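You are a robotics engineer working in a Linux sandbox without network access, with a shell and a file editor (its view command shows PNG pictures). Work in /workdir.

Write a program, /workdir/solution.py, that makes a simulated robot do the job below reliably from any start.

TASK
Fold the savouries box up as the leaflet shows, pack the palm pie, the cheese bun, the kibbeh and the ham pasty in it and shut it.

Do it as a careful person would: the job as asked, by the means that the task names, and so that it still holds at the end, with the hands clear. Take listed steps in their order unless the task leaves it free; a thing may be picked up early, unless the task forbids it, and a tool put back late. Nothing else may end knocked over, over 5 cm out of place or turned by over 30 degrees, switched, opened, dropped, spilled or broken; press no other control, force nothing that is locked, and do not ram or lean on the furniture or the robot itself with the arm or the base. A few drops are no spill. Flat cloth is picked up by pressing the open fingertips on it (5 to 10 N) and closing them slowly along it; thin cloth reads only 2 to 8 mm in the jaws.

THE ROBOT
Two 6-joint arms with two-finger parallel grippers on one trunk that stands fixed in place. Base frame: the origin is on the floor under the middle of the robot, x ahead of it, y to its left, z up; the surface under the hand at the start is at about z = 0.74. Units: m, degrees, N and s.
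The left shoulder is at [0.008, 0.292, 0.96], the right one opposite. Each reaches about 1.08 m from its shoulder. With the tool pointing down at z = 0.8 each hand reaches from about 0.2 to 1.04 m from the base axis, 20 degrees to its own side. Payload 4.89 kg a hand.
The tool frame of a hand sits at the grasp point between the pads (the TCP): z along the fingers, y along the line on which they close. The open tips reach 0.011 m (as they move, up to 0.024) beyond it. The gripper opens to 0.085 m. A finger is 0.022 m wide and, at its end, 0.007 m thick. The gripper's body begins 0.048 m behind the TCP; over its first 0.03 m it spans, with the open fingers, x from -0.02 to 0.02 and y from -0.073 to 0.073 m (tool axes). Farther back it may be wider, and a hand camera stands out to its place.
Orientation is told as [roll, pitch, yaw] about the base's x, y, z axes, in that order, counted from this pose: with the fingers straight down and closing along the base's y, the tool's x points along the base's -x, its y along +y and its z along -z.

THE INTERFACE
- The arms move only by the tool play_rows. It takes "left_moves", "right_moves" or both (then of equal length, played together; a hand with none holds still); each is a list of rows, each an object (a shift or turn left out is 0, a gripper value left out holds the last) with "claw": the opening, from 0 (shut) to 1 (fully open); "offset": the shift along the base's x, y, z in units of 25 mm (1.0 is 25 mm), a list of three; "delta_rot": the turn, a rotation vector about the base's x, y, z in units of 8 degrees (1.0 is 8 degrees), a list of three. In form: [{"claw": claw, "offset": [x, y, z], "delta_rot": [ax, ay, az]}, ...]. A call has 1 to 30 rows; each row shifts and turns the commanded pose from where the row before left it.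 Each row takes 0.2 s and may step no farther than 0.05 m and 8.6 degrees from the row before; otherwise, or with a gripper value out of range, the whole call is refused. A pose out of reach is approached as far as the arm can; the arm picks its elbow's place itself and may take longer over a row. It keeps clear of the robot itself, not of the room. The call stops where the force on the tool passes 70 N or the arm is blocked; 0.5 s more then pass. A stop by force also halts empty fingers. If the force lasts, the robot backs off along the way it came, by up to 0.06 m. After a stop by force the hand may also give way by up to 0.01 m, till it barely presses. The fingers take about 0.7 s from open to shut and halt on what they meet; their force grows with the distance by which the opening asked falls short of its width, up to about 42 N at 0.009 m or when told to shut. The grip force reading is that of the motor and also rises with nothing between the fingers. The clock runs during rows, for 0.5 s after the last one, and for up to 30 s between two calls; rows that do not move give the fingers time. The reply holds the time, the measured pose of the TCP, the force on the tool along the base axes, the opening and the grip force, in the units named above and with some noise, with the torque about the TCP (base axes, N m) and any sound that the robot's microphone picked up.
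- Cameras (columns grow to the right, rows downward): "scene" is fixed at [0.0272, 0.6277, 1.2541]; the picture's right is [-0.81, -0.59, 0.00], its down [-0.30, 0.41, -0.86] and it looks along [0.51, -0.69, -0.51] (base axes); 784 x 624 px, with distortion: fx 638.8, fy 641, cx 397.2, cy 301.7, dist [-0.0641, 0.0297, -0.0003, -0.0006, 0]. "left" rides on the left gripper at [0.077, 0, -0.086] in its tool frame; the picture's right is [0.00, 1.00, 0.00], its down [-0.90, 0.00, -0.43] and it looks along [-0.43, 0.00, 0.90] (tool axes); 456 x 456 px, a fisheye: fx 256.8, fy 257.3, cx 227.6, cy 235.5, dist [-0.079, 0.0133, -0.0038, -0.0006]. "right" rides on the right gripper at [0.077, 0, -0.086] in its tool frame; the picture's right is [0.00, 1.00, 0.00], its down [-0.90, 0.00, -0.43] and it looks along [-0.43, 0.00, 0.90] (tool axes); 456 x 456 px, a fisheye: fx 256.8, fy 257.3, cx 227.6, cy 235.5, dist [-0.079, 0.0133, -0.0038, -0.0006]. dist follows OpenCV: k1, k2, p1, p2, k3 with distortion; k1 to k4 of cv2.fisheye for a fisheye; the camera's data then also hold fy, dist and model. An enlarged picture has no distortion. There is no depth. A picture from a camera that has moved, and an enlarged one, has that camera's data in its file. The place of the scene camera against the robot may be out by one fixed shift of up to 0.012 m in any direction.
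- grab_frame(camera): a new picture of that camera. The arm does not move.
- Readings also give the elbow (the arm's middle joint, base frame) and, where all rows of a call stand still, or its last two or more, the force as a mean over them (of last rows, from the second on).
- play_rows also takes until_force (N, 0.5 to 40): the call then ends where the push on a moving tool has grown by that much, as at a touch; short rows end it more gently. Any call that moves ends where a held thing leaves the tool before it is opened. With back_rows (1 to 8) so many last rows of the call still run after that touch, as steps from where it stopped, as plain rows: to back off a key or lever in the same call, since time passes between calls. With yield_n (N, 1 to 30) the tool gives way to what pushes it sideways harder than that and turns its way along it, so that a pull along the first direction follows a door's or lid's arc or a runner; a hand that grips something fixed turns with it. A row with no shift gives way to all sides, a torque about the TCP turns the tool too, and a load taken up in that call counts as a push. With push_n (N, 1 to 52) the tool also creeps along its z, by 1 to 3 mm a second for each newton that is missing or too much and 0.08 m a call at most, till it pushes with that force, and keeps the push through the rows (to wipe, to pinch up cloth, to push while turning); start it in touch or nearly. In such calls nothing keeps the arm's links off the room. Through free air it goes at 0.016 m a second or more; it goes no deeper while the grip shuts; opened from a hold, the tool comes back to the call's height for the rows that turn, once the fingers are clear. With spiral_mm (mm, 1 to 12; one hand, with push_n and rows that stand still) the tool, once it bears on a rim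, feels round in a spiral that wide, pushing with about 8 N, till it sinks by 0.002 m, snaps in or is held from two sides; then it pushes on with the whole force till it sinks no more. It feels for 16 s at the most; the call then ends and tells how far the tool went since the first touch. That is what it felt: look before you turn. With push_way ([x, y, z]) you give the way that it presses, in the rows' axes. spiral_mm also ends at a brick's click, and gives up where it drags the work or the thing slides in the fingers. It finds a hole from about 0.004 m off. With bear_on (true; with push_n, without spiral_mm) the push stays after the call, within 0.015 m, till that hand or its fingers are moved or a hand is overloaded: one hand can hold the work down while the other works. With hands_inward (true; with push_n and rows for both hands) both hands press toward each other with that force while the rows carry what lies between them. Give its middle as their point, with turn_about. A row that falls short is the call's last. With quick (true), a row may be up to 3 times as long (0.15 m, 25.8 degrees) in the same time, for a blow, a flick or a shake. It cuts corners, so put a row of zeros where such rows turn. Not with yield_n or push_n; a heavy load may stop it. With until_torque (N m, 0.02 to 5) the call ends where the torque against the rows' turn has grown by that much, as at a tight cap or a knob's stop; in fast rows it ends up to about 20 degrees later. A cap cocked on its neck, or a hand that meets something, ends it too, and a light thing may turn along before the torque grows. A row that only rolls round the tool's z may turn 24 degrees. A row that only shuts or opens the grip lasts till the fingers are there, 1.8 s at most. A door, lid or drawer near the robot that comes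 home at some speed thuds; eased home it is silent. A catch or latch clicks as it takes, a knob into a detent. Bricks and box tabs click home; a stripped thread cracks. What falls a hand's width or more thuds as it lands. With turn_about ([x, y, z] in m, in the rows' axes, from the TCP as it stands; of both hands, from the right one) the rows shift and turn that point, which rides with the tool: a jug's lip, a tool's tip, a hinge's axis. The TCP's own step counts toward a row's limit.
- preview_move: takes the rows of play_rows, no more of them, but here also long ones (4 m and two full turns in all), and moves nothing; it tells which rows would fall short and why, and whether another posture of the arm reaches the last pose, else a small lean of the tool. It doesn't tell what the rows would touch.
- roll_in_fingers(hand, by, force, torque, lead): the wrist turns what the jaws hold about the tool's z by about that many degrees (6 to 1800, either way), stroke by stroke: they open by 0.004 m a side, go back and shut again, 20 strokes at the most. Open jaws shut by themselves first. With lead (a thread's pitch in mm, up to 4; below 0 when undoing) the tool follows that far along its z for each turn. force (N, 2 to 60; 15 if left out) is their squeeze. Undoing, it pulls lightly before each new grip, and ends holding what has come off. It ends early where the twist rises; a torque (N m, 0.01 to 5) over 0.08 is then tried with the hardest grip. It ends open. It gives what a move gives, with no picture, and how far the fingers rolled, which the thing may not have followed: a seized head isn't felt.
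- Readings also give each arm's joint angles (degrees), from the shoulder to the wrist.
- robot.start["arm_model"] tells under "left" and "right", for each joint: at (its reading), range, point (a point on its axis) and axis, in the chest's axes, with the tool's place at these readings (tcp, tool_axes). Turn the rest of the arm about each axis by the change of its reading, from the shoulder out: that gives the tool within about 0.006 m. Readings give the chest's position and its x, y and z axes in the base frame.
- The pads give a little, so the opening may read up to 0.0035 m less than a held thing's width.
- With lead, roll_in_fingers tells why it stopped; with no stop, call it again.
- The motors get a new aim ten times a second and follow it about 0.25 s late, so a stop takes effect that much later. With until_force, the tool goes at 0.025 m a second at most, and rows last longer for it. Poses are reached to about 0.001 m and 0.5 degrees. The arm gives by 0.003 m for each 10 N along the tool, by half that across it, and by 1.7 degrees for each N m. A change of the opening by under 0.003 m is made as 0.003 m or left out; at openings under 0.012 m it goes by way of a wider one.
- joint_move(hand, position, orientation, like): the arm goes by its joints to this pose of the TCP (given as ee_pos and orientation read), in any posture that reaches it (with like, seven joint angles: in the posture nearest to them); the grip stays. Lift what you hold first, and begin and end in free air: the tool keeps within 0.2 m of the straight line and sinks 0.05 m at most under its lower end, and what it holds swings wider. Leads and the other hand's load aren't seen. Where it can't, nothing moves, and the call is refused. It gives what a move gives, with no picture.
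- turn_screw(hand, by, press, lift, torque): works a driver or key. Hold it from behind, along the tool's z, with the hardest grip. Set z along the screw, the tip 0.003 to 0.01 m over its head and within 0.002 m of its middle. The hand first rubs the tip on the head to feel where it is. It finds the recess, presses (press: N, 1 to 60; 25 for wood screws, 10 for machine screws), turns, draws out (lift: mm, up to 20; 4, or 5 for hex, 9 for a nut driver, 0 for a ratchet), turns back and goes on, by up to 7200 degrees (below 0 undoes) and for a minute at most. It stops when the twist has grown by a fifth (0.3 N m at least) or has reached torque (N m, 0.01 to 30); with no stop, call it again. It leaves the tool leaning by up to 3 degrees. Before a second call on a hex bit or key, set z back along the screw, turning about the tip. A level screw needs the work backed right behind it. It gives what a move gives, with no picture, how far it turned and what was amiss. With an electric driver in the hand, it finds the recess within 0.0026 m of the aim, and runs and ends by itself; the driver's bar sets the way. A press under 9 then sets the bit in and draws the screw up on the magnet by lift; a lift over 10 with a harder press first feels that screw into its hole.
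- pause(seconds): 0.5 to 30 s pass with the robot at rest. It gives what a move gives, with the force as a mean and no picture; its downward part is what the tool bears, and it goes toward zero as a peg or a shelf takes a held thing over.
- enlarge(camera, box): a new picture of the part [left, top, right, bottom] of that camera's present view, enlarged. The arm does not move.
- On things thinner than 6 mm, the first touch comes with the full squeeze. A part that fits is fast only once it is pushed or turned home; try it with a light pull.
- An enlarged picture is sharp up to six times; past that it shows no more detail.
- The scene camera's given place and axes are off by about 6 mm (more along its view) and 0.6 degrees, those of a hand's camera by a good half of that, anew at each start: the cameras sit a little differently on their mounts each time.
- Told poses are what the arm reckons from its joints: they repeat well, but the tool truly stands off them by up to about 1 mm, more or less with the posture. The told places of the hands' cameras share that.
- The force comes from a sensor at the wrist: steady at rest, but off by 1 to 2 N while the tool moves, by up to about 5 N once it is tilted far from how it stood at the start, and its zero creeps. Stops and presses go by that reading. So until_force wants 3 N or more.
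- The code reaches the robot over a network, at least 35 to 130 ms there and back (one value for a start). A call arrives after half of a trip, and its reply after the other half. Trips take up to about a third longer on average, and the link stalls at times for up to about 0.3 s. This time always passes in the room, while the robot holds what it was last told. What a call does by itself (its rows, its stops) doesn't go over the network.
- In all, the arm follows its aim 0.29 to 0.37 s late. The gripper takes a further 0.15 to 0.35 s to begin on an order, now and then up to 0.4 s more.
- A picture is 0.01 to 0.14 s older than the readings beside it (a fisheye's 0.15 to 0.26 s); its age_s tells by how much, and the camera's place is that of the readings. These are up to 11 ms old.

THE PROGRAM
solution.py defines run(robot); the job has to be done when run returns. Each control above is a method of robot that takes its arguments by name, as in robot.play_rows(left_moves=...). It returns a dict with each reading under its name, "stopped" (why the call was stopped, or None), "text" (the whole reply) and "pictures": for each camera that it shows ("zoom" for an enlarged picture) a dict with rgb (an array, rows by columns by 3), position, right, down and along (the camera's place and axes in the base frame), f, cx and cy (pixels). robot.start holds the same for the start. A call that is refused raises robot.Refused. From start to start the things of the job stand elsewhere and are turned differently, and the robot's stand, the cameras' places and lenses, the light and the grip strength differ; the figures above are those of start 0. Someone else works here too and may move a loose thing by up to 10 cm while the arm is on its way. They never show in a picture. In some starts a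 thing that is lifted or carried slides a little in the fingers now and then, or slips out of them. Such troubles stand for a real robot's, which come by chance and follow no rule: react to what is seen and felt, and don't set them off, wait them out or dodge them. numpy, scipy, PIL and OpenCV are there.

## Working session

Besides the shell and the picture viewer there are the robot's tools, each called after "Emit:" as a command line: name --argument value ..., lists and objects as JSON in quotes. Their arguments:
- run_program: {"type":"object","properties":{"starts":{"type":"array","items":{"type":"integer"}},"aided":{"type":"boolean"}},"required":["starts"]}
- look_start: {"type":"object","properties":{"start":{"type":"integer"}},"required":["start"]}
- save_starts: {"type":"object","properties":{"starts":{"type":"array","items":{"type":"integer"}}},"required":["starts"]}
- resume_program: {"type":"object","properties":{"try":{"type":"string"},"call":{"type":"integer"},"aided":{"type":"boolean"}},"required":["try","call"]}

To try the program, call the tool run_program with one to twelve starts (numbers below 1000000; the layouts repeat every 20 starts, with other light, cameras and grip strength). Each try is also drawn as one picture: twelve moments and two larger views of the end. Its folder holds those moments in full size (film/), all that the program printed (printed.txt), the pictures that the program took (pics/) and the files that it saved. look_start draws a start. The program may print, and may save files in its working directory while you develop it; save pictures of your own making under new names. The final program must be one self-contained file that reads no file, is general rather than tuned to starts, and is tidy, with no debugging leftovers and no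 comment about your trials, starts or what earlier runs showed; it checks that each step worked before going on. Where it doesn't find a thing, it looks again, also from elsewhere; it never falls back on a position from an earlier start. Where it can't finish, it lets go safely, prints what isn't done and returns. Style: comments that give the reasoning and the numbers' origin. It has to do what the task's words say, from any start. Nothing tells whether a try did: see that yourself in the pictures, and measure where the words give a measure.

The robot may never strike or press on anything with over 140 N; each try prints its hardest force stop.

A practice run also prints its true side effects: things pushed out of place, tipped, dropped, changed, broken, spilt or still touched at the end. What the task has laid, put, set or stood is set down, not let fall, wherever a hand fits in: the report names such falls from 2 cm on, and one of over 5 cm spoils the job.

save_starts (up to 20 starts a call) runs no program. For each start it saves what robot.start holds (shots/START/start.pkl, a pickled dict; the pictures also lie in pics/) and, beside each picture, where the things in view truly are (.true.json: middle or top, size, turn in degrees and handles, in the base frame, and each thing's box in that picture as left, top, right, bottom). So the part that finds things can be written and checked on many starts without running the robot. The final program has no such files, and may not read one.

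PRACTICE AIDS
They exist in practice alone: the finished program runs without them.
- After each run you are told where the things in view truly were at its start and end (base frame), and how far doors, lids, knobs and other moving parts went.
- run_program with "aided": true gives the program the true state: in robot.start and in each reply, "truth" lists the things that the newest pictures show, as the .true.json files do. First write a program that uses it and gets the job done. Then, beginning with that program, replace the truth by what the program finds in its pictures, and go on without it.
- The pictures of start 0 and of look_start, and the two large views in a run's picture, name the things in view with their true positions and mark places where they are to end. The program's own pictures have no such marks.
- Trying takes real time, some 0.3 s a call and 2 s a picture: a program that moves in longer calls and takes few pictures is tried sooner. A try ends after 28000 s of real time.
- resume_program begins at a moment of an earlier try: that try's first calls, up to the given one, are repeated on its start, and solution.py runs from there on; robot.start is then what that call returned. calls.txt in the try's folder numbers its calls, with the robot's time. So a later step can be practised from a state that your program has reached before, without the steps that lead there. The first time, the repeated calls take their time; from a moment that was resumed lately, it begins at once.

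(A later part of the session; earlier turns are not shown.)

```bash
cd /workdir && cat src/g_job*
```

```text
# ----------------------------------------------------------------------------------------------
# The job. Each step looks at what is still to do, does it and checks it, so it can be repeated.
# ----------------------------------------------------------------------------------------------

SIDES = (('side', -1), ('side', 1))
GRIP_HEIGHT = 7.5  # of the fingertips above a savoury's foot: the knuckles then clear the walls


@dataclass
class Step:
    name: str
    do: object
    needs: Needs
    creases: tuple = ()  # those that it bends


class Job:
    def __init__(self, robot):
        self.robot, self.arms, self.room = robot, Arms(robot), Room()
        self.mounts = {camera: np.zeros(6) for camera in MOUNT_ERROR}
        self.box = None
        self.hands = {}  # the hand at each end of the box
        self.firm = set()  # creases that are locked at a right angle
        self.holding = None  # the Hold that is in force
        self.attempt = 0  # how often the present step has failed

    # ---- moving and looking

    def move(self, ways):
        return self.arms.move({self.hands[end]: path for end, path in ways.items()}, self.box)

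    def force(self, end):
        return self.arms.force(self.hands[end], self.box)

    def bend(self, *names):
        return sum(self.box.bend.get(name, 0) for name in names)

    def look(self, *cameras):
        self.robot.pause(seconds=0.5)  # a picture is up to 0.26 s old and the arm 0.37 s late
        return [View(c, self.robot.grab_frame(camera=c)['pictures'][c], self.mounts[c]) for c in cameras]

    def survey(self):
        """Find the blank, correct the three cameras on it, and map what stands round it."""
        views = [View(c, picture, self.mounts[c]) for c, picture in self.robot.start['pictures'].items()]
        for middle in (vec(480, 150), vec(520, 300), vec(520, 0)):
            bare, card = table_map(views)
            score, *pose = match_shape((card - bare) / np.maximum(card + bare, 1), WORLD.faces(), range(-180, 180, 4))
            found, wide, views = Box(*pose), views, []
            if score > 0.4:
                middle = found.to_world(70 * Y)[:2]
            for swing, ahead, apart, height in ((0, 0, 130, 250), (80, -20, 110, 210), (150, -40, 150, 230)):
                self.arms.move({hand: [Way(above=height),
                                       Way(vec(max(middle[0], 440) + ahead, middle[1] - 40 + side * apart, height),
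                                           tool(turn(Z, -side * swing) @ -X), OPEN)]
                                for hand, side in SIDE.items()}, WORLD)
                views += self.look(*HANDS)
            views += self.look('scene')
            fit = fit_box(found, views, calibrate=True, reaches=(12, 8, 4, 2, 2))
            # Every view has to agree: the blank may have been moved between two of them.
            if fit.edges > 900 and max(share_on_bare(fit.box, [view]) for view in views[:-1]) < 0.02:
                self.box, self.hands = fit.box, hands_for(fit.box.yaw)
                self.room.update(views + wide, self.box)
                if self.room.tray and self.room.leaflet:
                    return
            for mount in self.mounts.values():
                mount[:] = 0
        raise Trouble('the blank, the tray and the leaflet were not all found')

    def see(self, expected=None):
        """Bring the model up to date. `expected` gives the likely bends of creases just worked on."""
        expected = expected or {}
        for search in (False, True, True):
            if search:
                self.let_go()
                self.move({end: park(end) for end in self.hands})
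            views = self.look('scene', *HANDS)
            box = self.box.bent(expected)
            starts = [search_box(box, view) for view in views[1:]] if search else [box]
            for box in starts:
                loose = [name for name, angle in box.bend.items() if angle and name not in self.firm]
                rough = replace(fit_box(box, views, loose, slack=10).box, bend=box.bend)
                fit = fit_box(sweep_creases(rough, expected, views), views, loose)
                if (fit.edges > 100 and max(fit.doubt['x'], fit.doubt['y']) < 1.5
                        and share_on_bare(fit.box, views[1:]) < 0.02):
                    self.box = fit.box
                    return views
        raise Trouble('the box is not to be made out')

    def hold(self, hold, other):
        """Press the card to the table, while the other hand goes along the waypoints `other`."""
        if self.holding is hold:
            return
        self.let_go()
        self.move({hold.end: [RISE, hold.at(125)], -hold.end: other})
        self.see()
        self.move({hold.end: hold.path()})
        self.holding = hold
        # The arm's give differs with its posture and the way it is pushed, so the press is trimmed.
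        for _ in range(2):
            self.move({hold.end: [Way(by=(self.force(hold.end) - Z * hold.press) * (0.3, 0.3, GIVE))]})
        if abs(self.force(hold.end)[2] - hold.press) > 12:
            raise Trouble('the holding hand does not press as it should')
        before = self.box
        self.see()
        if np.linalg.norm(self.box.origin - before.origin) > 8:
            raise Trouble('the box moved under the holding hand')

    def let_go(self):
        if self.holding:
            hand, self.holding = self.hands[self.holding.end], None
            self.arms.move({hand: [Way(WORLD.to_box(self.arms.pose(hand)[0]) + Z * 2, step=8), RISE]}, WORLD)

    def back_off(self):
        """Open both hands and lift them clear, from wherever they are."""
        self.holding = None
        self.arms.move({hand: [Way(WORLD.to_box(self.arms.pose(hand)[0]) + Z * 3, step=8,
                                   width=min(OPEN, self.arms.opening(hand) + 12)),
                               Way(rows=4), Way(above=190, step=20), Way(rows=2)] for hand in HANDS}, WORLD)
        self.arms.forget_aims()  # at rest in free air, the hands are where they were sent

    # ---- placing the box

    def margin(self, needs, box=None):
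        box = box or self.box
        return needs.margin(self.room, box, vec(box.x, box.y, box.yaw)[None])[0]

    def make_room(self, needs):
        """Slide the box to a better place if the next step would be cramped where it stands."""
        def ease(box):
            return min(self.margin(needs[0], box), 2 * (30 - skew(box.yaw)))

        for _ in range(3):
            if ease(self.box) > 6 or max(map(self.bend, SIDES)) < 45:
                break
            goal = best_place(self.room, self.box, needs)
            if ease(goal) < ease(self.box) + 5:
                break
            self.slide_to(goal)
        if self.margin(needs[0]) < -8:
            raise Trouble('there is no room to work round the box')

    def slide_to(self, goal):
        def worth(choice):
            sx, end = choice
            needs = Needs({end: [side_grip_way(sx, end, width=70)]})
            return min(self.margin(needs), self.margin(needs, goal), 30) - 3 * end

        ends = (FRONT,) if self.bend('back wall') > 10 else (FRONT, BACK)  # a raised lid bars the back
        sx, end = max(((sx, end) for sx in (-1, 1) for end in ends if self.bend(('side', sx)) >= 45), key=worth)
        self.let_go()
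        self.move({end: [RISE, side_grip_way(sx, end, 120, 70)], -end: park(-end, 60)})
        self.see()
        self.move({end: [side_grip_way(sx, end, 70, 70), side_grip_way(sx, end, width=70, step=15),
                         side_grip_way(sx, end, width=20, rows=3), Way(rows=3), side_grip_way(sx, end), Way(rows=5)]})
        if self.arms.squeeze(self.hands[end]) < 5:
            raise Trouble('the fingers did not get hold of the side')
        rows = int(2 + np.linalg.norm(goal.origin - self.box.origin) / 12 + abs(goal.yaw - self.box.yaw) / 4)
        self.box = replace(goal, bend=self.box.bend)
        self.move({end: [side_grip_way(sx, end, rows=rows), Way(rows=2), Way(width=20), Way(rows=3),
                         Way(width=70), Way(rows=4), Way(above=140, step=20)],
                   -end: [replace(park(-end, 60)[-1], rows=rows)]})
        self.see({('side', sx): self.bend(('side', sx))})

    # ---- folding

    def press_edge(self, end, lever, path, depth):
        """Press the pad on a panel's edge. Gives the lever as felt, mm of squeeze a newton, and z."""
        self.move({end: path, -end: [Way(by=lever.out * 2)]})  # the holder leans against the push
        tip, push = self.arms.tip(self.hands[end], self.box, lever.out), self.force(end) @ lever.out
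        beyond = (tip - lever.crease) @ lever.out - lever.length
        if push < 3 or abs(beyond) > 6:
            raise Trouble(f'the edge of {lever.name} is not where it was seen')
        return replace(lever, crease=lever.crease + lever.out * beyond), (beyond + depth) / max(push, 4), tip[2]

    def lift(self, end, lever, top=30):
        """Raise a flat panel by friction on its edge; 14.5 N is about twice what that takes."""
        lever, give, z = self.press_edge(end, lever, lever.press_edge(8), 8)
        self.move({end: lever.lift(top, give * (14.5 + 3 * self.attempt), z)})
        if self.force(end) @ lever.out < 5:
            raise Trouble(f'{lever.name} slipped off the pad')
        return lever

    def fold(self, hold, lever, peak, least, dwell=0):
        """Bend a panel to `peak` till it stays up by `least` degrees."""
        end = -hold.end
        self.hold(hold, [RISE, lever.hover()])
        for _ in range(4):
            if self.bend(lever.name) >= least:
                return
            if self.bend(lever.name) < 12:
                felt = self.lift(end, lever)
                self.move({end: felt.get_under(30) + felt.push_over(peak) + [Way(rows=dwell + 1)] + felt.let_back(peak),
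                           -end: [Way(rows=8), Way(by=-lever.out * 2, rows=8)]})
            else:
                self.move({end: lever.push_again(self.bend(lever.name), peak, 2 * dwell + 5) + lever.let_back(peak)})
            self.see({lever.name: least + 5})
        if self.bend(lever.name) < least - 6:
            raise Trouble(f'{lever.name} does not stay up')

    def fold_ears(self, hold):
        sy = -hold.end
        self.hold(hold, ear_path(-1, sy)[:2])
        for sx in (-1, 1):
            if self.bend(('ear', sx, sy)) < 65:
                self.move({sy: ear_path(sx, sy, self.bend(('side', sx))) + [tip_at((0, 100 * sy, 130), tool(Y * sy), 50)]})
                self.see({('side', sx): 66, ('ear', sx, sy): 91})
            if self.bend(('ear', sx, sy)) < 65:
                raise Trouble('an ear still stands out')

    def lock_front(self):
        """Raise the front wall, roll the inner wall down over the ears and press its tabs home."""
        self.hold(BACK_HOLD, [Way(above=150), INNER_LEVER.hover()])
        if self.bend('front wall') < 25:
            self.lift(FRONT, INNER_LEVER, 45)
            self.move({FRONT: raise_front_path() + crease_top_path(), BACK: [Way(rows=8), Way(by=Y * 2, rows=8)]})
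        elif self.bend('wall top') < 35:
            self.move({FRONT: [FRONT_LEVER.pad(75, 130), FRONT_LEVER.pad(75, 55)] + crease_top_path()})
        self.see({'front wall': 62, 'wall top': 22, **dict.fromkeys(SIDES, 58)})
        if self.bend('front wall') < 25:
            raise Trouble('the front wall did not come up')

        # The inner wall only passes between the sides while they stand upright.
        for reach in (88, 82):
            low = [side for side in SIDES if self.bend(side) < 66]
            if low:
                self.move({FRONT: [way for _, sx in low for way in nudge_path(sx, reach)]})
                self.see(dict.fromkeys(low, 71))
        self.let_go()
        self.move({BACK: brace_path()[:2], FRONT: roll_path()[:2]})
        self.see()
        self.move({BACK: brace_path()})
        if self.force(BACK)[2] < 4:
            raise Trouble('the fingers missed the back ears')
        self.move({FRONT: roll_path()})
        if not 6 < self.arms.opening(self.hands[FRONT]) < 12:  # wall, ear and inner wall make 9
            raise Trouble('the inner wall did not roll down')

        # Only the pinch keeps the tabs over their slots, so it stays, and pushes down as well.
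        heard = self.move({BACK: seat_path(), FRONT: [Way(rows=20), Way(by=-Z * 6, rows=6)]})
        for z in (45, 41, 38):
            if heard.count('click') < 2 and self.force(BACK)[2] < 55:
                heard += self.move({BACK: [seat_way(z, step=3), Way()], FRONT: [Way(by=-Z * 2)]})
        self.move({FRONT: [Way(width=12, by=Z * 6, rows=4), Way(rows=3)], BACK: [seat_way(45, step=3)]})
        self.move({BACK: [seat_way(72, step=10), seat_way(78, -58, -10), tip_at((-50, 70, 105), tool(-X), 0)]})
        self.move({FRONT: [Way(width=30, rows=3), Way(width=70, rows=3), Way(by=Z * 90, step=20)] + park(FRONT),
                   BACK: park(BACK)})
        self.see(dict.fromkeys(['front wall', 'wall top', *SIDES], 90))
        if self.bend('front wall') < 82 or self.bend('wall top') < 75:
            raise Trouble('the tabs of the inner wall did not catch')
        self.firm = {'front wall', 'wall top', *SIDES, ('ear', -1, FRONT), ('ear', 1, FRONT)}
        self.box = self.box.bent(dict.fromkeys(self.firm, 89.5))

    def raise_lid(self):
        """Lift the lid's far edge to break both its creases, then stand the back wall up."""
        self.hold(BASE_HOLD, lid_edge_path()[:2])
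        if self.bend('back wall', 'lid') < 15:
            _, give, z = self.press_edge(BACK, LID_LEVER, lid_edge_path(), 5)
            arc = [lid_way(a, give * (8 + 3 * self.attempt), z)
                   for a in (*np.arange(1, 20, 1.5), *range(22, 50, 3), *range(53, 79, 5))]  # past 78 the hands meet
            self.move({BACK: arc + [Way(rows=3)] + [lid_way(a) for a in range(70, 24, -9)]
                       + [Way(by=Y * 30), Way(by=Z * 100)]})
            self.see({'back wall': 14, 'lid': 15})
        if self.bend('back wall', 'lid') < 15:
            raise Trouble('the lid did not come up')
        self.move({BACK: back_wall_path()})
        self.see({'back wall': 41, 'lid': 26})
        if self.bend('back wall', 'lid') < 50:
            raise Trouble('the lid does not stay up')

    def shut(self):
        """Fold the lid down with the wings inside the sides, tucking the flap behind the front."""
        self.let_go()
        self.move({FRONT: [RISE, front_way(-100, 110, 30)], BACK: park(BACK)})
        self.see()
        # The front hand stands as a stop, or the back hand would only push the box away.
        self.move({FRONT: [front_way(-92, 45, 30), front_way(-83.5, 42, 30, step=4)], BACK: straddle_path()})
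        for lid in (58, 66):
            self.move({BACK: [straddle_way(lid, rows=4), Way()]})
            if self.force(BACK)[2] > 15:
                raise Trouble('a wing caught on a side')
        self.move({FRONT: [front_way(-110, 45, 30, step=8), front_way(-112, 85, 0), front_way(-104, 85, 0), Way(),
                           front_way(-85, 68, 0, step=5), front_way(-70, 60, 0, step=4), front_way(-70, 53, 0, step=4)]})
        self.move({BACK: [straddle_way(72, rows=4), straddle_way(77, rows=4), Way(rows=3), straddle_way(77, 5, rows=2)]})
        self.move({FRONT: [front_way(-70, 59, 0, step=4), front_way(-82, 62, 5, step=4), front_way(-90, 110, 10, step=15)]})
        self.move({BACK: [straddle_way(86, 5, rows=4), Way()]})
        self.move({FRONT: [front_way(-45, 90, 10), front_way(-45, 61, 10, step=4), Way()]})
        self.move({BACK: [Way(by=vec(0, 10, 5), step=5), Way(by=vec(0, 60, 90))]})
        self.move({FRONT: [front_way(-45, 58, 10, step=3), Way(rows=4), Way(by=Z * 16, step=4)] + park(FRONT),
                   BACK: park(BACK)})
        self.robot.pause(seconds=3)  # a lid that is not caught takes a moment to spring up
        self.see({'back wall': 89, 'lid': 92, 'flap': 88, ('wing', -1): 95, ('wing', 1): 95})
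        if self.bend('back wall', 'lid') < 176:
            raise Trouble('the lid does not stay shut')

    # ---- packing

    @property
    def packer(self):
        return 'right' if self.room.tray.y < self.box.y else 'left'

    def slot(self, food):
        """A thing's place in the box, mirrored so that the hand's camera points to the robot."""
        x, y, yaw = food.slot
        if cs(self.box.yaw)[0] < 0:
            x, yaw = -x, 180 - yaw
        return Box(*self.box.to_world(vec(x, y, 0))[:2], self.box.yaw + yaw)

    def foot(self, place):
        """Height of what a thing at this place lies on: the tray, the base of the box or the table."""
        if max(abs(self.room.tray.to_box(place.origin))) < Room.TRAY[0]:
            return 4
        return CARD if max(abs(self.box.to_box(place.origin))) < HALF else 0

    def find(self, food):
        """Look for a savoury over the tray, then over the box, between the two, and from high up."""
        tray, box = self.room.tray.origin, self.box.origin
        for middle, height in ((tray, 150), (box, 230), ((tray + box) / 2, 250), (tray, 330)):
            self.arms.move({self.packer: [Way(above=height - 30),
                                          Way(WORLD.to_box(middle) + vec(15, 0, height), tool(-X), OPEN)]}, WORLD)
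            view, = self.look(self.packer)
            place = find_food(view, food, CARD, self.room)
            if place:
                return place, view
        raise Trouble(f'the {food.name} is not to be seen')

    def grip_frame(self, food, place, view):
        """Turn the frame of a savoury so that its -x is the best side for the hand's camera."""
        masks = colour_masks(view)
        taken = view.at(masks['orange'] | masks['yellow'] | masks['brown'], view.project(CELLS + Z * 17)) > 0.5
        taken &= np.sum((place.to_box(CELLS)[..., :2] / (food.length / 2 + 6, food.width / 2 + 6)) ** 2, -1) > 1
        walls = self.box.to_world(card_points(self.box))
        things = np.vstack([CELLS[taken], walls[walls[:, 2] > TABLE + 10]])[:, :2]
        way = tip_at(Z * 11, tool(-X), food.width + 12)

        def worth(frame):
            fingers = frame.to_world(np.array([(x, side * (food.width / 2 + y), 0) for x in (-10, 0, 10)
                                               for y in (7, 19) for side in (-1, 1)]))
            gap = np.linalg.norm(fingers[:, None, :2] - things, axis=-1).min()
            twist = arm_posture(self.packer, frame.to_world(way.place), frame.axes @ way.axes)[1]
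            leaflet = self.room.clearance(frame.to_world(hand_corners(way) + Z * 40)).min()
            return min(gap, 14, leaflet, 165 - abs(twist)) - 0.02 * abs(wrap(frame.yaw - self.slot(food).yaw))

        return max((replace(place, yaw=place.yaw + a) for a in range(0, 360, 15 if food.round else 180)), key=worth)

    def close_gently(self, food):
        """Close by single millimetres till the grip reads 1.5 N, far under what leaves a dent."""
        for width in np.arange(food.touch + 2, food.touch - 6, -1):
            # The gripper makes no change under 3 mm, so each step starts from a little wider.
            self.arms.move({self.packer: [Way(width=width + 3.5), Way(rows=2), Way(width=width), Way(rows=3)]}, WORLD)
            if self.arms.squeeze(self.packer) >= 1.5:
                return
        raise Trouble(f'the fingers did not meet the {food.name}')

    def pick(self, food):
        hand, wide = self.packer, food.width + 12
        place, view = self.find(food)
        for _ in range(4):
            # The last look is from just above it, so that nothing has time to change.
            frame = self.grip_frame(food, place, view)
            self.arms.move({hand: [tip_at(Z * 100, tool(-X), wide), tip_at(Z * 58, tool(-X), wide)]}, frame)
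            view, = self.look(hand)
            place = find_food(view, food, self.foot(frame), self.room)
            if not place:
                place, view = self.find(food)
            elif np.linalg.norm(place.origin - frame.origin) < 6:
                break
        else:
            raise Trouble(f'the {food.name} does not stay in view')
        frame = replace(place, yaw=frame.yaw + (0 if food.round else wrap(2 * (place.yaw - frame.yaw)) / 2))
        self.arms.move({hand: [tip_at(Z * 45, tool(-X), wide),
                               tip_at(Z * (self.foot(frame) + GRIP_HEIGHT), tool(-X), wide, step=9)]}, frame)
        self.close_gently(food)
        return frame

    def carry(self, food, ways, frame):
        self.arms.move({self.packer: ways}, frame, loaded=True)
        if self.arms.squeeze(self.packer) < 0.5:
            raise Trouble(f'the {food.name} slipped out')

    def pack(self, food):
        hand = self.packer
        self.let_go()
        self.move({end: park(end, 130) for end in self.hands})
        start = self.pick(food)

        # Carry it low, round the lid if need be, and rise only to cross the wall.
        route = [self.box.to_box(start.origin), self.box.to_box(self.slot(food).origin)]
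        if route[0][1] > HALF:
            near = -190 * np.sign(cs(self.box.yaw)[0])
            route[1:1] = [vec(near, min(route[0][1], 250), 0), vec(near, 0, 0)]
        points = np.vstack([np.linspace(a, b, 2 + int(np.linalg.norm(b - a) / 18))[:-1] for a, b in zip(route, route[1:])])
        swing = wrap(self.slot(food).yaw - start.yaw)
        ways = [tip_at(point + Z * np.interp(max(abs(point)), (130, 170), (72, 48)),
                       tool(turn(Z, start.yaw - self.box.yaw + swing * share) @ -X), food.touch, step=18)
                for point, share in zip(points, np.linspace(0, 1, len(points)))]
        self.carry(food, [replace(way, width=None) for way in ways], self.box)

        def over(z, shift=0, **pace):
            return replace(tip_at(Z * z - shift, tool(-X), food.touch, **pace), width=None)

        self.carry(food, [over(72)], self.slot(food))
        view = self.see()[1 + HANDS.index(hand)]
        held = find_food(view, food, 72 - GRIP_HEIGHT, self.room)
        if not held:
            raise Trouble(f'the {food.name} is not in the hand')
        place, axes = self.arms.pose(hand)
        slid = X * ((place - held.origin) @ axes[:, 0])  # how far it has slid along the pads
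        self.carry(food, [over(72, slid), over(25, slid, step=12), over(CARD + GRIP_HEIGHT + 0.5, slid, step=5)],
                   self.slot(food))
        self.arms.move({hand: [Way(width=food.touch + 7), Way(rows=4), Way(by=Z * 35, step=9), Way(above=140)]}, WORLD)
        view, = self.look(hand)
        place = find_food(view, food, CARD, self.room)
        if not place or np.linalg.norm(place.origin - self.slot(food).origin) > 9:
            raise Trouble(f'the {food.name} does not lie in its place')

    # ---- the whole

    def steps(self):
        def folding(name, hold, lever, peak, least, dwell=0, borne_to=HALF):
            return Step(name, lambda: self.fold(hold, lever, peak, least, dwell),
                        Needs({hold.end: hold.path(), -hold.end: lever.outline(peak)}, borne_to), (lever.name,))

        def side(sx, end):
            # Past 145 degrees the ears bear on the base and get bent backward.
            return folding('fold up a side', SIDE_HOLDS[-end], side_lever(sx, end), 156, 60)

        def ears(hold):
            return Step('turn in two ears', lambda: self.fold_ears(hold),
                        Needs({hold.end: hold.path(), -hold.end: ear_path(-1, -hold.end) + ear_path(1, -hold.end)}),
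                        (*SIDES, ('ear', -1, -hold.end), ('ear', 1, -hold.end)))

        # The first side has to be folded where the blank lies, so it is the one with most room.
        sx, end = max(((sx, end) for sx in (-1, 1) for end in (FRONT, BACK)),
                      key=lambda choice: min(self.margin(side(*choice).needs), 20) + 4 * choice[1])
        front = Needs({BACK: BACK_HOLD.path() + brace_path() + seat_path(),
                       FRONT: INNER_LEVER.press_edge(8) + raise_front_path() + nudge_path(-1) + nudge_path(1) + roll_path()})
        lid = Needs({FRONT: BASE_HOLD.path(), BACK: lid_edge_path() + back_wall_path()})
        shut = Needs({FRONT: [front_way(-110, 45, 30), front_way(-70, 53, 0), *park(FRONT, 130)],
                      BACK: straddle_path() + [straddle_way(86)]})
        # Wings and flap are creased while the lid still lies flat and can be held down. The wings
        # must stay past upright to enter the sides. The flap must stay well short of it: its
        # spring against the inner wall is what keeps the lid shut.
        return [side(sx, end), side(-sx, BACK), ears(SIDE_HOLDS[FRONT]), ears(BACK_HOLD),
                Step('lock the front wall', self.lock_front, front, ('front wall', 'wall top', *SIDES)),
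                *[folding('crease a wing', LID_HOLD, wing_lever(sx), 176, 96, 12, 260) for sx in (-1, 1)],
                folding('crease the flap', LID_HOLD, FLAP_LEVER, 100, 36, 0, 280),
                Step('raise the lid', self.raise_lid, lid, ('back wall', 'lid')),
                *[Step(f'pack the {food.name}', lambda food=food: self.pack(food), shut) for food in FOODS],
                Step('shut the lid', self.shut, shut, ('back wall', 'lid', 'flap'))]

    def work(self, steps):
        """Do the steps in order, taking each off the list when it is done."""
        while steps:
            for self.attempt in range(4):
                try:
                    if self.attempt:
                        self.back_off()
                        self.move({end: park(end) for end in self.hands})
                        self.see({name: self.bend(name) for name in steps[0].creases})
                    self.make_room([step.needs for step in steps])
                    steps[0].do()
                    break
                except Trouble as trouble:
                    print(f'{steps[0].name}: {trouble}')
            else:
                return
            steps.pop(0)


def run(robot):
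    job = Job(robot)
    try:
        job.survey()
    except Trouble as trouble:
        print(f'Nothing is done: {trouble}')
        return
    steps = job.steps()
    job.work(steps)
    if steps:
        job.back_off()
        print('Not done: ' + ', '.join(step.name for step in steps))
    else:
        print('The box is folded, packed and shut.')
```

```bash
cd /workdir && cat src/a_head* src/b_box* src/d_arms* src/f_plan*
```

```text
"""Fold the savouries box, pack the four savouries in it and shut it.

Lengths are in mm, angles in degrees and forces in N. Work on the box is given in the box frame:
its origin is on the table under the middle of the base, +y points to the lid and +z up.
"""
import re
from dataclasses import dataclass, field, replace

import cv2
import numpy as np
from scipy.ndimage import maximum_filter1d
from scipy.spatial import ConvexHull
from scipy.spatial.transform import Rotation

X, Y, Z = np.eye(3)
TABLE = 740.0  # height of the table top, from the task
HANDS = ('left', 'right')


class Trouble(Exception):
    """A step did not go as it should."""


def vec(*values):
    return np.array(values, float)


def cs(angle):
    return np.cos(np.radians(angle)), np.sin(np.radians(angle))


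def turn(axis, angle):
    """Matrix of a turn about a unit axis."""
    return Rotation.from_rotvec(axis * np.radians(angle)).as_matrix()


def wrap(angle):
    return (angle + 180) % 360 - 180


# ----------------------------------------------------------------------------------------------
# The box: stiff panels joined by creases. Sizes are measured on pictures of the flat blank.
# ----------------------------------------------------------------------------------------------

CARD = 3.0  # thickness; the creases bend about the middle of it
HALF = 81.6  # from the middle of the base to the crease of each wall
WALL = 53.4  # from that crease to the top of a wall
EAR = 78.4  # y of the creases between the sides and their ears
LID_HALF, LID_START, LID_END = 77.0, 134.8, 288.0


@dataclass
class Panel:
    parent: str
    crease: np.ndarray  # a point on its crease
    out: np.ndarray  # the way it points from there when flat
    outline: np.ndarray


def make_panels():
    def panel(parent, crease, out, outline):
        return Panel(parent, vec(*crease, CARD / 2), out, np.array(outline, float))

    def both(half):
        return half + [(-x, y) for x, y in reversed(half)]

    tab = [(28, -193.5), (28, -196.3), (61.5, -196.3), (61.5, -193.5)]
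    panels = {
        'base': panel('', (0, 0), Y, both([(HALF, -HALF), (HALF, HALF)])),
        'front wall': panel('base', (0, -HALF), -Y, both([(83, -134.6), (83, -HALF)])),
        'wall top': panel('front wall', (0, -134.6), -Y, both([(79.3, -141.5), (79.3, -134.6)])),
        'inner wall': panel('wall top', (0, -141.5), -Y, both(tab + [(76.5, -193.5), (79.3, -141.5)])),
        'back wall': panel('base', (0, HALF), Y, both([(83, HALF), (83, LID_START)])),
        'lid': panel('back wall', (0, LID_START), Y, both([(78.5, LID_START), (78.5, LID_END)])),
        'flap': panel('lid', (0, LID_END), Y, both([(73, LID_END), (61.3, 333.4)])),
    }
    side = [(HALF, -EAR), (135, -EAR), (135, EAR), (HALF, EAR)]
    ear = [(85, EAR), (133.3, EAR), (133.3, 118), (123, 138.7), (85, 138.7)]
    wing = [(77, 140), (94, 146.6), (110.7, 166.5), (123, 190.3), (123, 263.3), (77, 282)]
    for sx in (-1, 1):
        panels['side', sx] = panel('base', (HALF * sx, 0), X * sx, side * vec(sx, 1))
        panels['wing', sx] = panel('lid', (LID_HALF * sx, 0), X * sx, wing * vec(sx, 1))
        for sy in (-1, 1):
            panels['ear', sx, sy] = panel(('side', sx), (0, EAR * sy), Y * sy, ear * vec(sx, sy))
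    return panels


PANELS = make_panels()


def rim(outline, pitch):
    """Evenly spread points along a polygon, with the outward normal at each (both in 3-D)."""
    following = np.roll(outline, -1, 0)
    sense = np.sign(np.sum(outline[:, 0] * following[:, 1] - outline[:, 1] * following[:, 0]))
    points, normals = [], []
    for a, b in zip(outline, following):
        length = np.linalg.norm(b - a)
        count = max(1, round(length / pitch))
        points += [vec(*(a + (b - a) * (i + 0.5) / count), 0) for i in range(count)]
        normals += [vec(b[1] - a[1], a[0] - b[0], 0) * sense / length] * count
    return np.array(points), np.array(normals)


RIMS = {name: rim(panel.outline, 5) for name, panel in PANELS.items()}


@dataclass
class Box:
    """Where the box stands and how far each crease is bent (0 is flat)."""
    x: float
    y: float
    yaw: float
    bend: dict = field(default_factory=dict)

    @property
    def axes(self):
        return turn(Z, self.yaw)

    @property
    def origin(self):
        return vec(self.x, self.y, TABLE)

    def to_world(self, points):
        return self.origin + points @ self.axes.T

    def to_box(self, points):
        return (points - self.origin) @ self.axes

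    def bent(self, bends):
        return replace(self, bend={**self.bend, **bends})

    def frames(self):
        """For each panel, the turn and shift that take its flat shape to where it is now."""
        frames = {'': (self.axes, self.origin)}
        for name, panel in PANELS.items():
            axes, shift = frames[panel.parent]
            # The two creases of the wall top are too close to be told apart: they share one value.
            angle = self.bend.get('wall top' if name == 'inner wall' else name)
            if angle:
                fold = turn(np.cross(panel.out, Z), angle)
                axes, shift = axes @ fold, shift + axes @ (panel.crease - fold @ panel.crease)
            frames[name] = axes, shift
        return frames

    def rims(self, names):
        """Points round both faces of these panels, and for each a point 1 mm further round."""
        frames = self.frames()
        return np.hstack([np.stack([RIMS[name][0] + Z * z, RIMS[name][0] + Z * z + np.cross(Z, RIMS[name][1])])
                          @ frames[name][0].T + frames[name][1] for name in names for z in (0, CARD)])

    def faces(self):
        """Both faces of every panel, as rings of points close enough to follow a lens's curve."""
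        frames = self.frames()
        return [(RIMS[name][0] + Z * z) @ frames[name][0].T + frames[name][1]
                for name in PANELS for z in (0, CARD)]


# ----------------------------------------------------------------------------------------------
# Moving: waypoints for the fingertips, played as rows.
# ----------------------------------------------------------------------------------------------

OPEN = 85.0
GIVE = 0.35  # mm that an arm gives for each newton, as measured at the fingertips
WORLD = Box(0, 0, 0)  # the base frame, raised to the table top
SIDE = {'left': 1, 'right': -1}


def tip_depth(width):
    """How far the fingertips reach past the TCP: they swing on links of 57 mm as they open."""
    return np.sqrt(57.15 ** 2 - (width / 2 - 5.5) ** 2) - 32.7


def tool(camera, toward=None, lean=0):
    """Axes of a hand that points down, with its camera to one side and its wrist leaning over."""
    axes = np.stack([camera, np.cross(-Z, camera), -Z], 1)
    return turn(np.cross(Z, toward), lean) @ axes if lean else axes


@dataclass
class Way:
    """A waypoint of the TCP. What is left out stays as it was, so Way() waits for a row."""
    place: np.ndarray = None
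    axes: np.ndarray = None
    width: float = None
    by: np.ndarray = None  # a shift from the waypoint before
    above: float = None  # rise to at least this height
    rows: int = 1  # take at least so many rows (of 0.2 s)
    step: float = 45.0  # and go at most so far in one


def tip_offset(axes, width, finger):
    side = 0 if finger is None else np.sign(finger @ axes[:, 1])
    return axes @ vec(0, side * width / 2, tip_depth(width))


def tip_at(point, axes, width, finger=None, **pace):
    """Put the tip of the pad on the side `finger` at a point; with no finger, the middle of both."""
    return Way(np.array(point, float) - tip_offset(axes, width, finger), axes, width, **pace)


def arm_posture(hand, place, axes):
    """Distance from shoulder to first wrist joint, and the last joint's angle, for world poses.

    From the arm model: the wrist centre is 242 up the tool, the arm's plane passes 134 beside the
    shoulder, and the first wrist joint lies 100 from the centre, square to the tool in that plane.
    """
    side, up = SIDE[hand], -axes[..., 2]
    wrist = place + 242 * up - vec(60, 420 * side, 960)
    radius = np.maximum(np.hypot(wrist[..., 0], wrist[..., 1]), 135)
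    plane = np.arctan2(wrist[..., 1], wrist[..., 0]) + side * np.arcsin(134 / radius)
    lean = np.arctan2(up[..., 0] * np.cos(plane) + up[..., 1] * np.sin(plane), up[..., 2])
    stretch = np.hypot(np.sqrt(radius ** 2 - 134 ** 2) - 100 * np.cos(lean), wrist[..., 2] + 100 * np.sin(lean))
    return stretch, wrap(np.degrees(np.arctan2(-axes[..., 1, 0], -axes[..., 0, 0]) - plane))


class Arms:
    """Both arms, with the aim that each was last given and the newest readings."""

    def __init__(self, robot):
        self.robot, self.readings = robot, robot.start
        self.aims = {hand: self.pose(hand) for hand in HANDS}
        self.widths = dict.fromkeys(HANDS)

    def pose(self, hand):
        angles = Rotation.from_euler('xyz', self.readings[hand + '_orientation'], degrees=True)
        return np.array(self.readings[hand + '_ee_pos']) * 1000, angles.as_matrix() @ tool(-X)

    def opening(self, hand):
        return self.readings[hand + '_gripper_width'] * 1000

    def squeeze(self, hand):
        return self.readings[hand + '_finger_force']

    def force(self, hand, frame):
        return np.array(self.readings[hand + '_force']) @ frame.axes

    def tip(self, hand, frame, finger=None):
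        place, axes = self.pose(hand)
        return frame.to_box(place) + tip_offset(frame.axes.T @ axes, self.opening(hand), finger)

    def path(self, hand, ways, frame):
        """The aim (place, axes, width) for each row along the waypoints."""
        (place, axes), width, path = self.aims[hand], self.widths[hand], []
        for way in ways:
            goal = place.copy() if way.place is None else frame.to_world(way.place)
            if way.by is not None:
                goal += frame.axes @ way.by
            if way.above is not None:
                goal[2] = max(goal[2], TABLE + way.above)
            goal_axes = axes if way.axes is None else frame.axes @ way.axes
            width = width if way.width is None else way.width
            # Of the two ways round, take the one that keeps the last joint within its range.
            spin = wrap(np.degrees(np.angle((goal_axes[:2, 0] @ (1, 1j)) / (axes[:2, 0] @ (1, 1j)))))
            twist = arm_posture(hand, goal, goal_axes)[1] - arm_posture(hand, place, axes)[1]
            spin += 360 * round((twist - spin) / 360)
            tilt = Rotation.from_matrix((turn(Z, spin) @ axes).T @ goal_axes).as_rotvec()
            degrees = abs(spin) + np.degrees(np.linalg.norm(tilt))
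            rows = int(np.ceil(max(way.rows, np.linalg.norm(goal - place) / way.step, degrees / 8.4) - 1e-6))
            for share in np.arange(1, rows + 1) / rows:
                between = turn(Z, spin * share) @ axes @ Rotation.from_rotvec(tilt * share).as_matrix()
                path.append((place + (goal - place) * share, between, width))
            place, axes = goal, goal_axes
        return path

    def play(self, paths, **options):
        """One call of play_rows."""
        moves, kept = {}, (dict(self.aims), dict(self.widths))
        for hand, path in paths.items():
            rows = moves[hand + '_moves'] = []
            for place, axes, width in path:
                before, before_axes = self.aims[hand]
                change = Rotation.from_matrix(axes @ before_axes.T).as_rotvec()
                rows.append({'offset': list((place - before) / 25), 'delta_rot': list(np.degrees(change) / 8)})
                if width is not None and width != self.widths[hand]:
                    rows[-1]['claw'] = min(1.0, width / 85.3)
                self.aims[hand], self.widths[hand] = (place, axes), width
        try:
            self.readings = self.robot.play_rows(**moves, **options)
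        except self.robot.Refused as refusal:
            self.aims, self.widths = kept
            raise Trouble(f'the robot refused a move ({refusal})') from refusal
        if self.readings['stopped'] or 'out of reach' in self.readings['text']:
            self.forget_aims()

    def forget_aims(self):
        """After a stop the robot goes on from where the hands are, not from where they were sent."""
        self.aims = {hand: self.pose(hand) for hand in HANDS}
        self.widths = dict.fromkeys(HANDS)

    def move(self, ways, frame, loaded=False):
        """Play waypoints for one hand or for both together; gives all that the robot replied."""
        paths = {hand: self.path(hand, ways.get(hand) or [Way()], frame) for hand in HANDS}
        length = max(map(len, paths.values()))
        paths = {hand: path + path[-1:] * (length - len(path)) for hand, path in paths.items()}
        done, replies, restarts = 0, '', 0
        while done < length:
            self.play({hand: path[done:done + 30] for hand, path in paths.items()})
            text = self.readings['text']
            replies += text
            if 'held thing left' in text and not loaded and restarts < 6:
                # Card that springs off the fingers counts as a lost load, and does no harm.
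                done += int(re.search(r'in row (\d+)', text).group(1)) - 1
                restarts += 1
            elif self.readings['stopped'] or 'out of reach' in text:
                raise Trouble(f"a move fell short ({self.readings['stopped'] or 'out of reach'})")
            else:
                done += 30
        return replies


# ----------------------------------------------------------------------------------------------
# Planning: where the box has to stand for the hands to reach round it and touch nothing else.
# ----------------------------------------------------------------------------------------------

def hands_for(yaw):
    """Which hand works from which end of the box: each from the end nearer to it."""
    return {FRONT: 'right', BACK: 'left'} if cs(yaw)[0] > 0 else {FRONT: 'left', BACK: 'right'}


def skew(yaw):
    """How far the box is from lying square before the robot, where the arms cross least."""
    return abs(wrap(2 * yaw)) / 2


def hand_corners(way):
    """The outermost points of a hand: fingers, knuckles, their flare, the body and the camera."""
    half, tip = way.width / 2, tip_depth(way.width)
    corners = [(x, y * side, z) for side in (-1, 1) for x, y, z in (
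        (11, half + 14, tip - 3), (-11, half + 14, tip - 3), (0, half + 32, tip - 44),
        (14, 63 + 0.3 * half, -72), (-14, 63 + 0.3 * half, -72),
        (100, 15, -86), (-55, 15, -85), (40, 40, -200), (-40, 40, -200))]
    return way.place + np.array(corners) @ way.axes.T


def thinned(rows, cell):
    return rows[np.unique(np.round(rows / cell), axis=0, return_index=True)[1]]


def card_points(box):
    """Points round all the panels as they are bent now, in the box frame."""
    return thinned(box.to_box(np.vstack(box.faces()[::2])), 14)


def placed(points, poses):
    """Points of the box frame in the world, for each of many poses (x, y, yaw)."""
    c, s = (v[:, None] for v in cs(poses[:, 2]))
    x, y, z = points.T
    return np.stack([poses[:, :1] + c * x - s * y, poses[:, 1:2] + s * x + c * y, TABLE + z + 0 * c], -1)


@dataclass
class Needs:
    """What a step needs: the waypoints of the hand at each end, and table under part of the card."""
    ways: dict
    borne_to: float = HALF  # the card has to lie on the table from the front crease to this y

    def margin(self, room, box, poses):
        """For poses (x, y, yaw) of the box, the mm to spare at the tightest spot."""
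        borne = np.array([(x, y, 0) for x in (-60, 60) for y in (-HALF, self.borne_to)])
        margin = room.on_table(placed(borne, poses)).min(1)
        turns, corners = Rotation.from_euler('z', poses[:, 2:], degrees=True).as_matrix(), []
        for end, ways in self.ways.items():
            ways = [way for way in ways if way.place is not None]
            ways = list({tuple(np.round(way.place / 12)): way for way in ways}.values())
            near = np.flatnonzero(margin > -30)
            tcp = placed(np.array([way.place for way in ways]), poses[near])
            stretch, twist = arm_posture(hands_for(box.yaw)[end], tcp, turns[near, None] @ [way.axes for way in ways])
            # The wrist meets the shoulder under 160, the arm is straight at 817, the last joint
            # stops at 175, and the arms' shelf ends about 200 ahead of the base.
            spare = [stretch - 160, (805 - stretch) / 2, (173 - abs(twist)) * 3, tcp[..., 0] - 230]
            margin[near] = np.minimum(margin[near], np.min(spare, (0, 2)))
            corners += [corner for way in ways for corner in hand_corners(way)]
        # The card may lie closer to other things than a hand may pass them.
        for points, bonus in ((thinned(np.array(corners), 14), 0), (card_points(box), 10)):
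            near = np.flatnonzero(margin > -10)
            margin[near] = np.minimum(margin[near], room.clearance(placed(points, poses[near])).min(1) + bonus)
        return margin


def best_place(room, box, needs):
    """A pose that serves as many of the coming steps as any and can be slid to."""
    here = vec(box.x, box.y, box.yaw)
    square = 180 * round(box.yaw / 180)
    poses = np.array([(x, y, square + yaw) for x in range(330, 720, 10) for y in range(-150, 500, 15)
                      for yaw in range(-35, 36, 5)], float)
    margin = needs[0].margin(room, box, poses)
    for later in needs[1:]:
        keep = margin > 18
        both = np.minimum(margin[keep], later.margin(room, box, poses[keep]))
        if both.max(initial=0) <= 18:
            break
        poses, margin = poses[keep], both
    worth = (np.minimum(margin, 32) - 0.15 * skew(poses[:, 2])
             - 0.02 * np.linalg.norm((poses - here) * (1, 1, 2), axis=1))
    points = card_points(box)
    for index in np.argsort(-worth)[:400]:
        gaps = room.clearance(placed(points, np.linspace(here, poses[index], 12))).min(1)
        if gaps.min() > min(gaps[0] - 1, 5):
            return Box(*poses[index], box.bend)
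    return box
```

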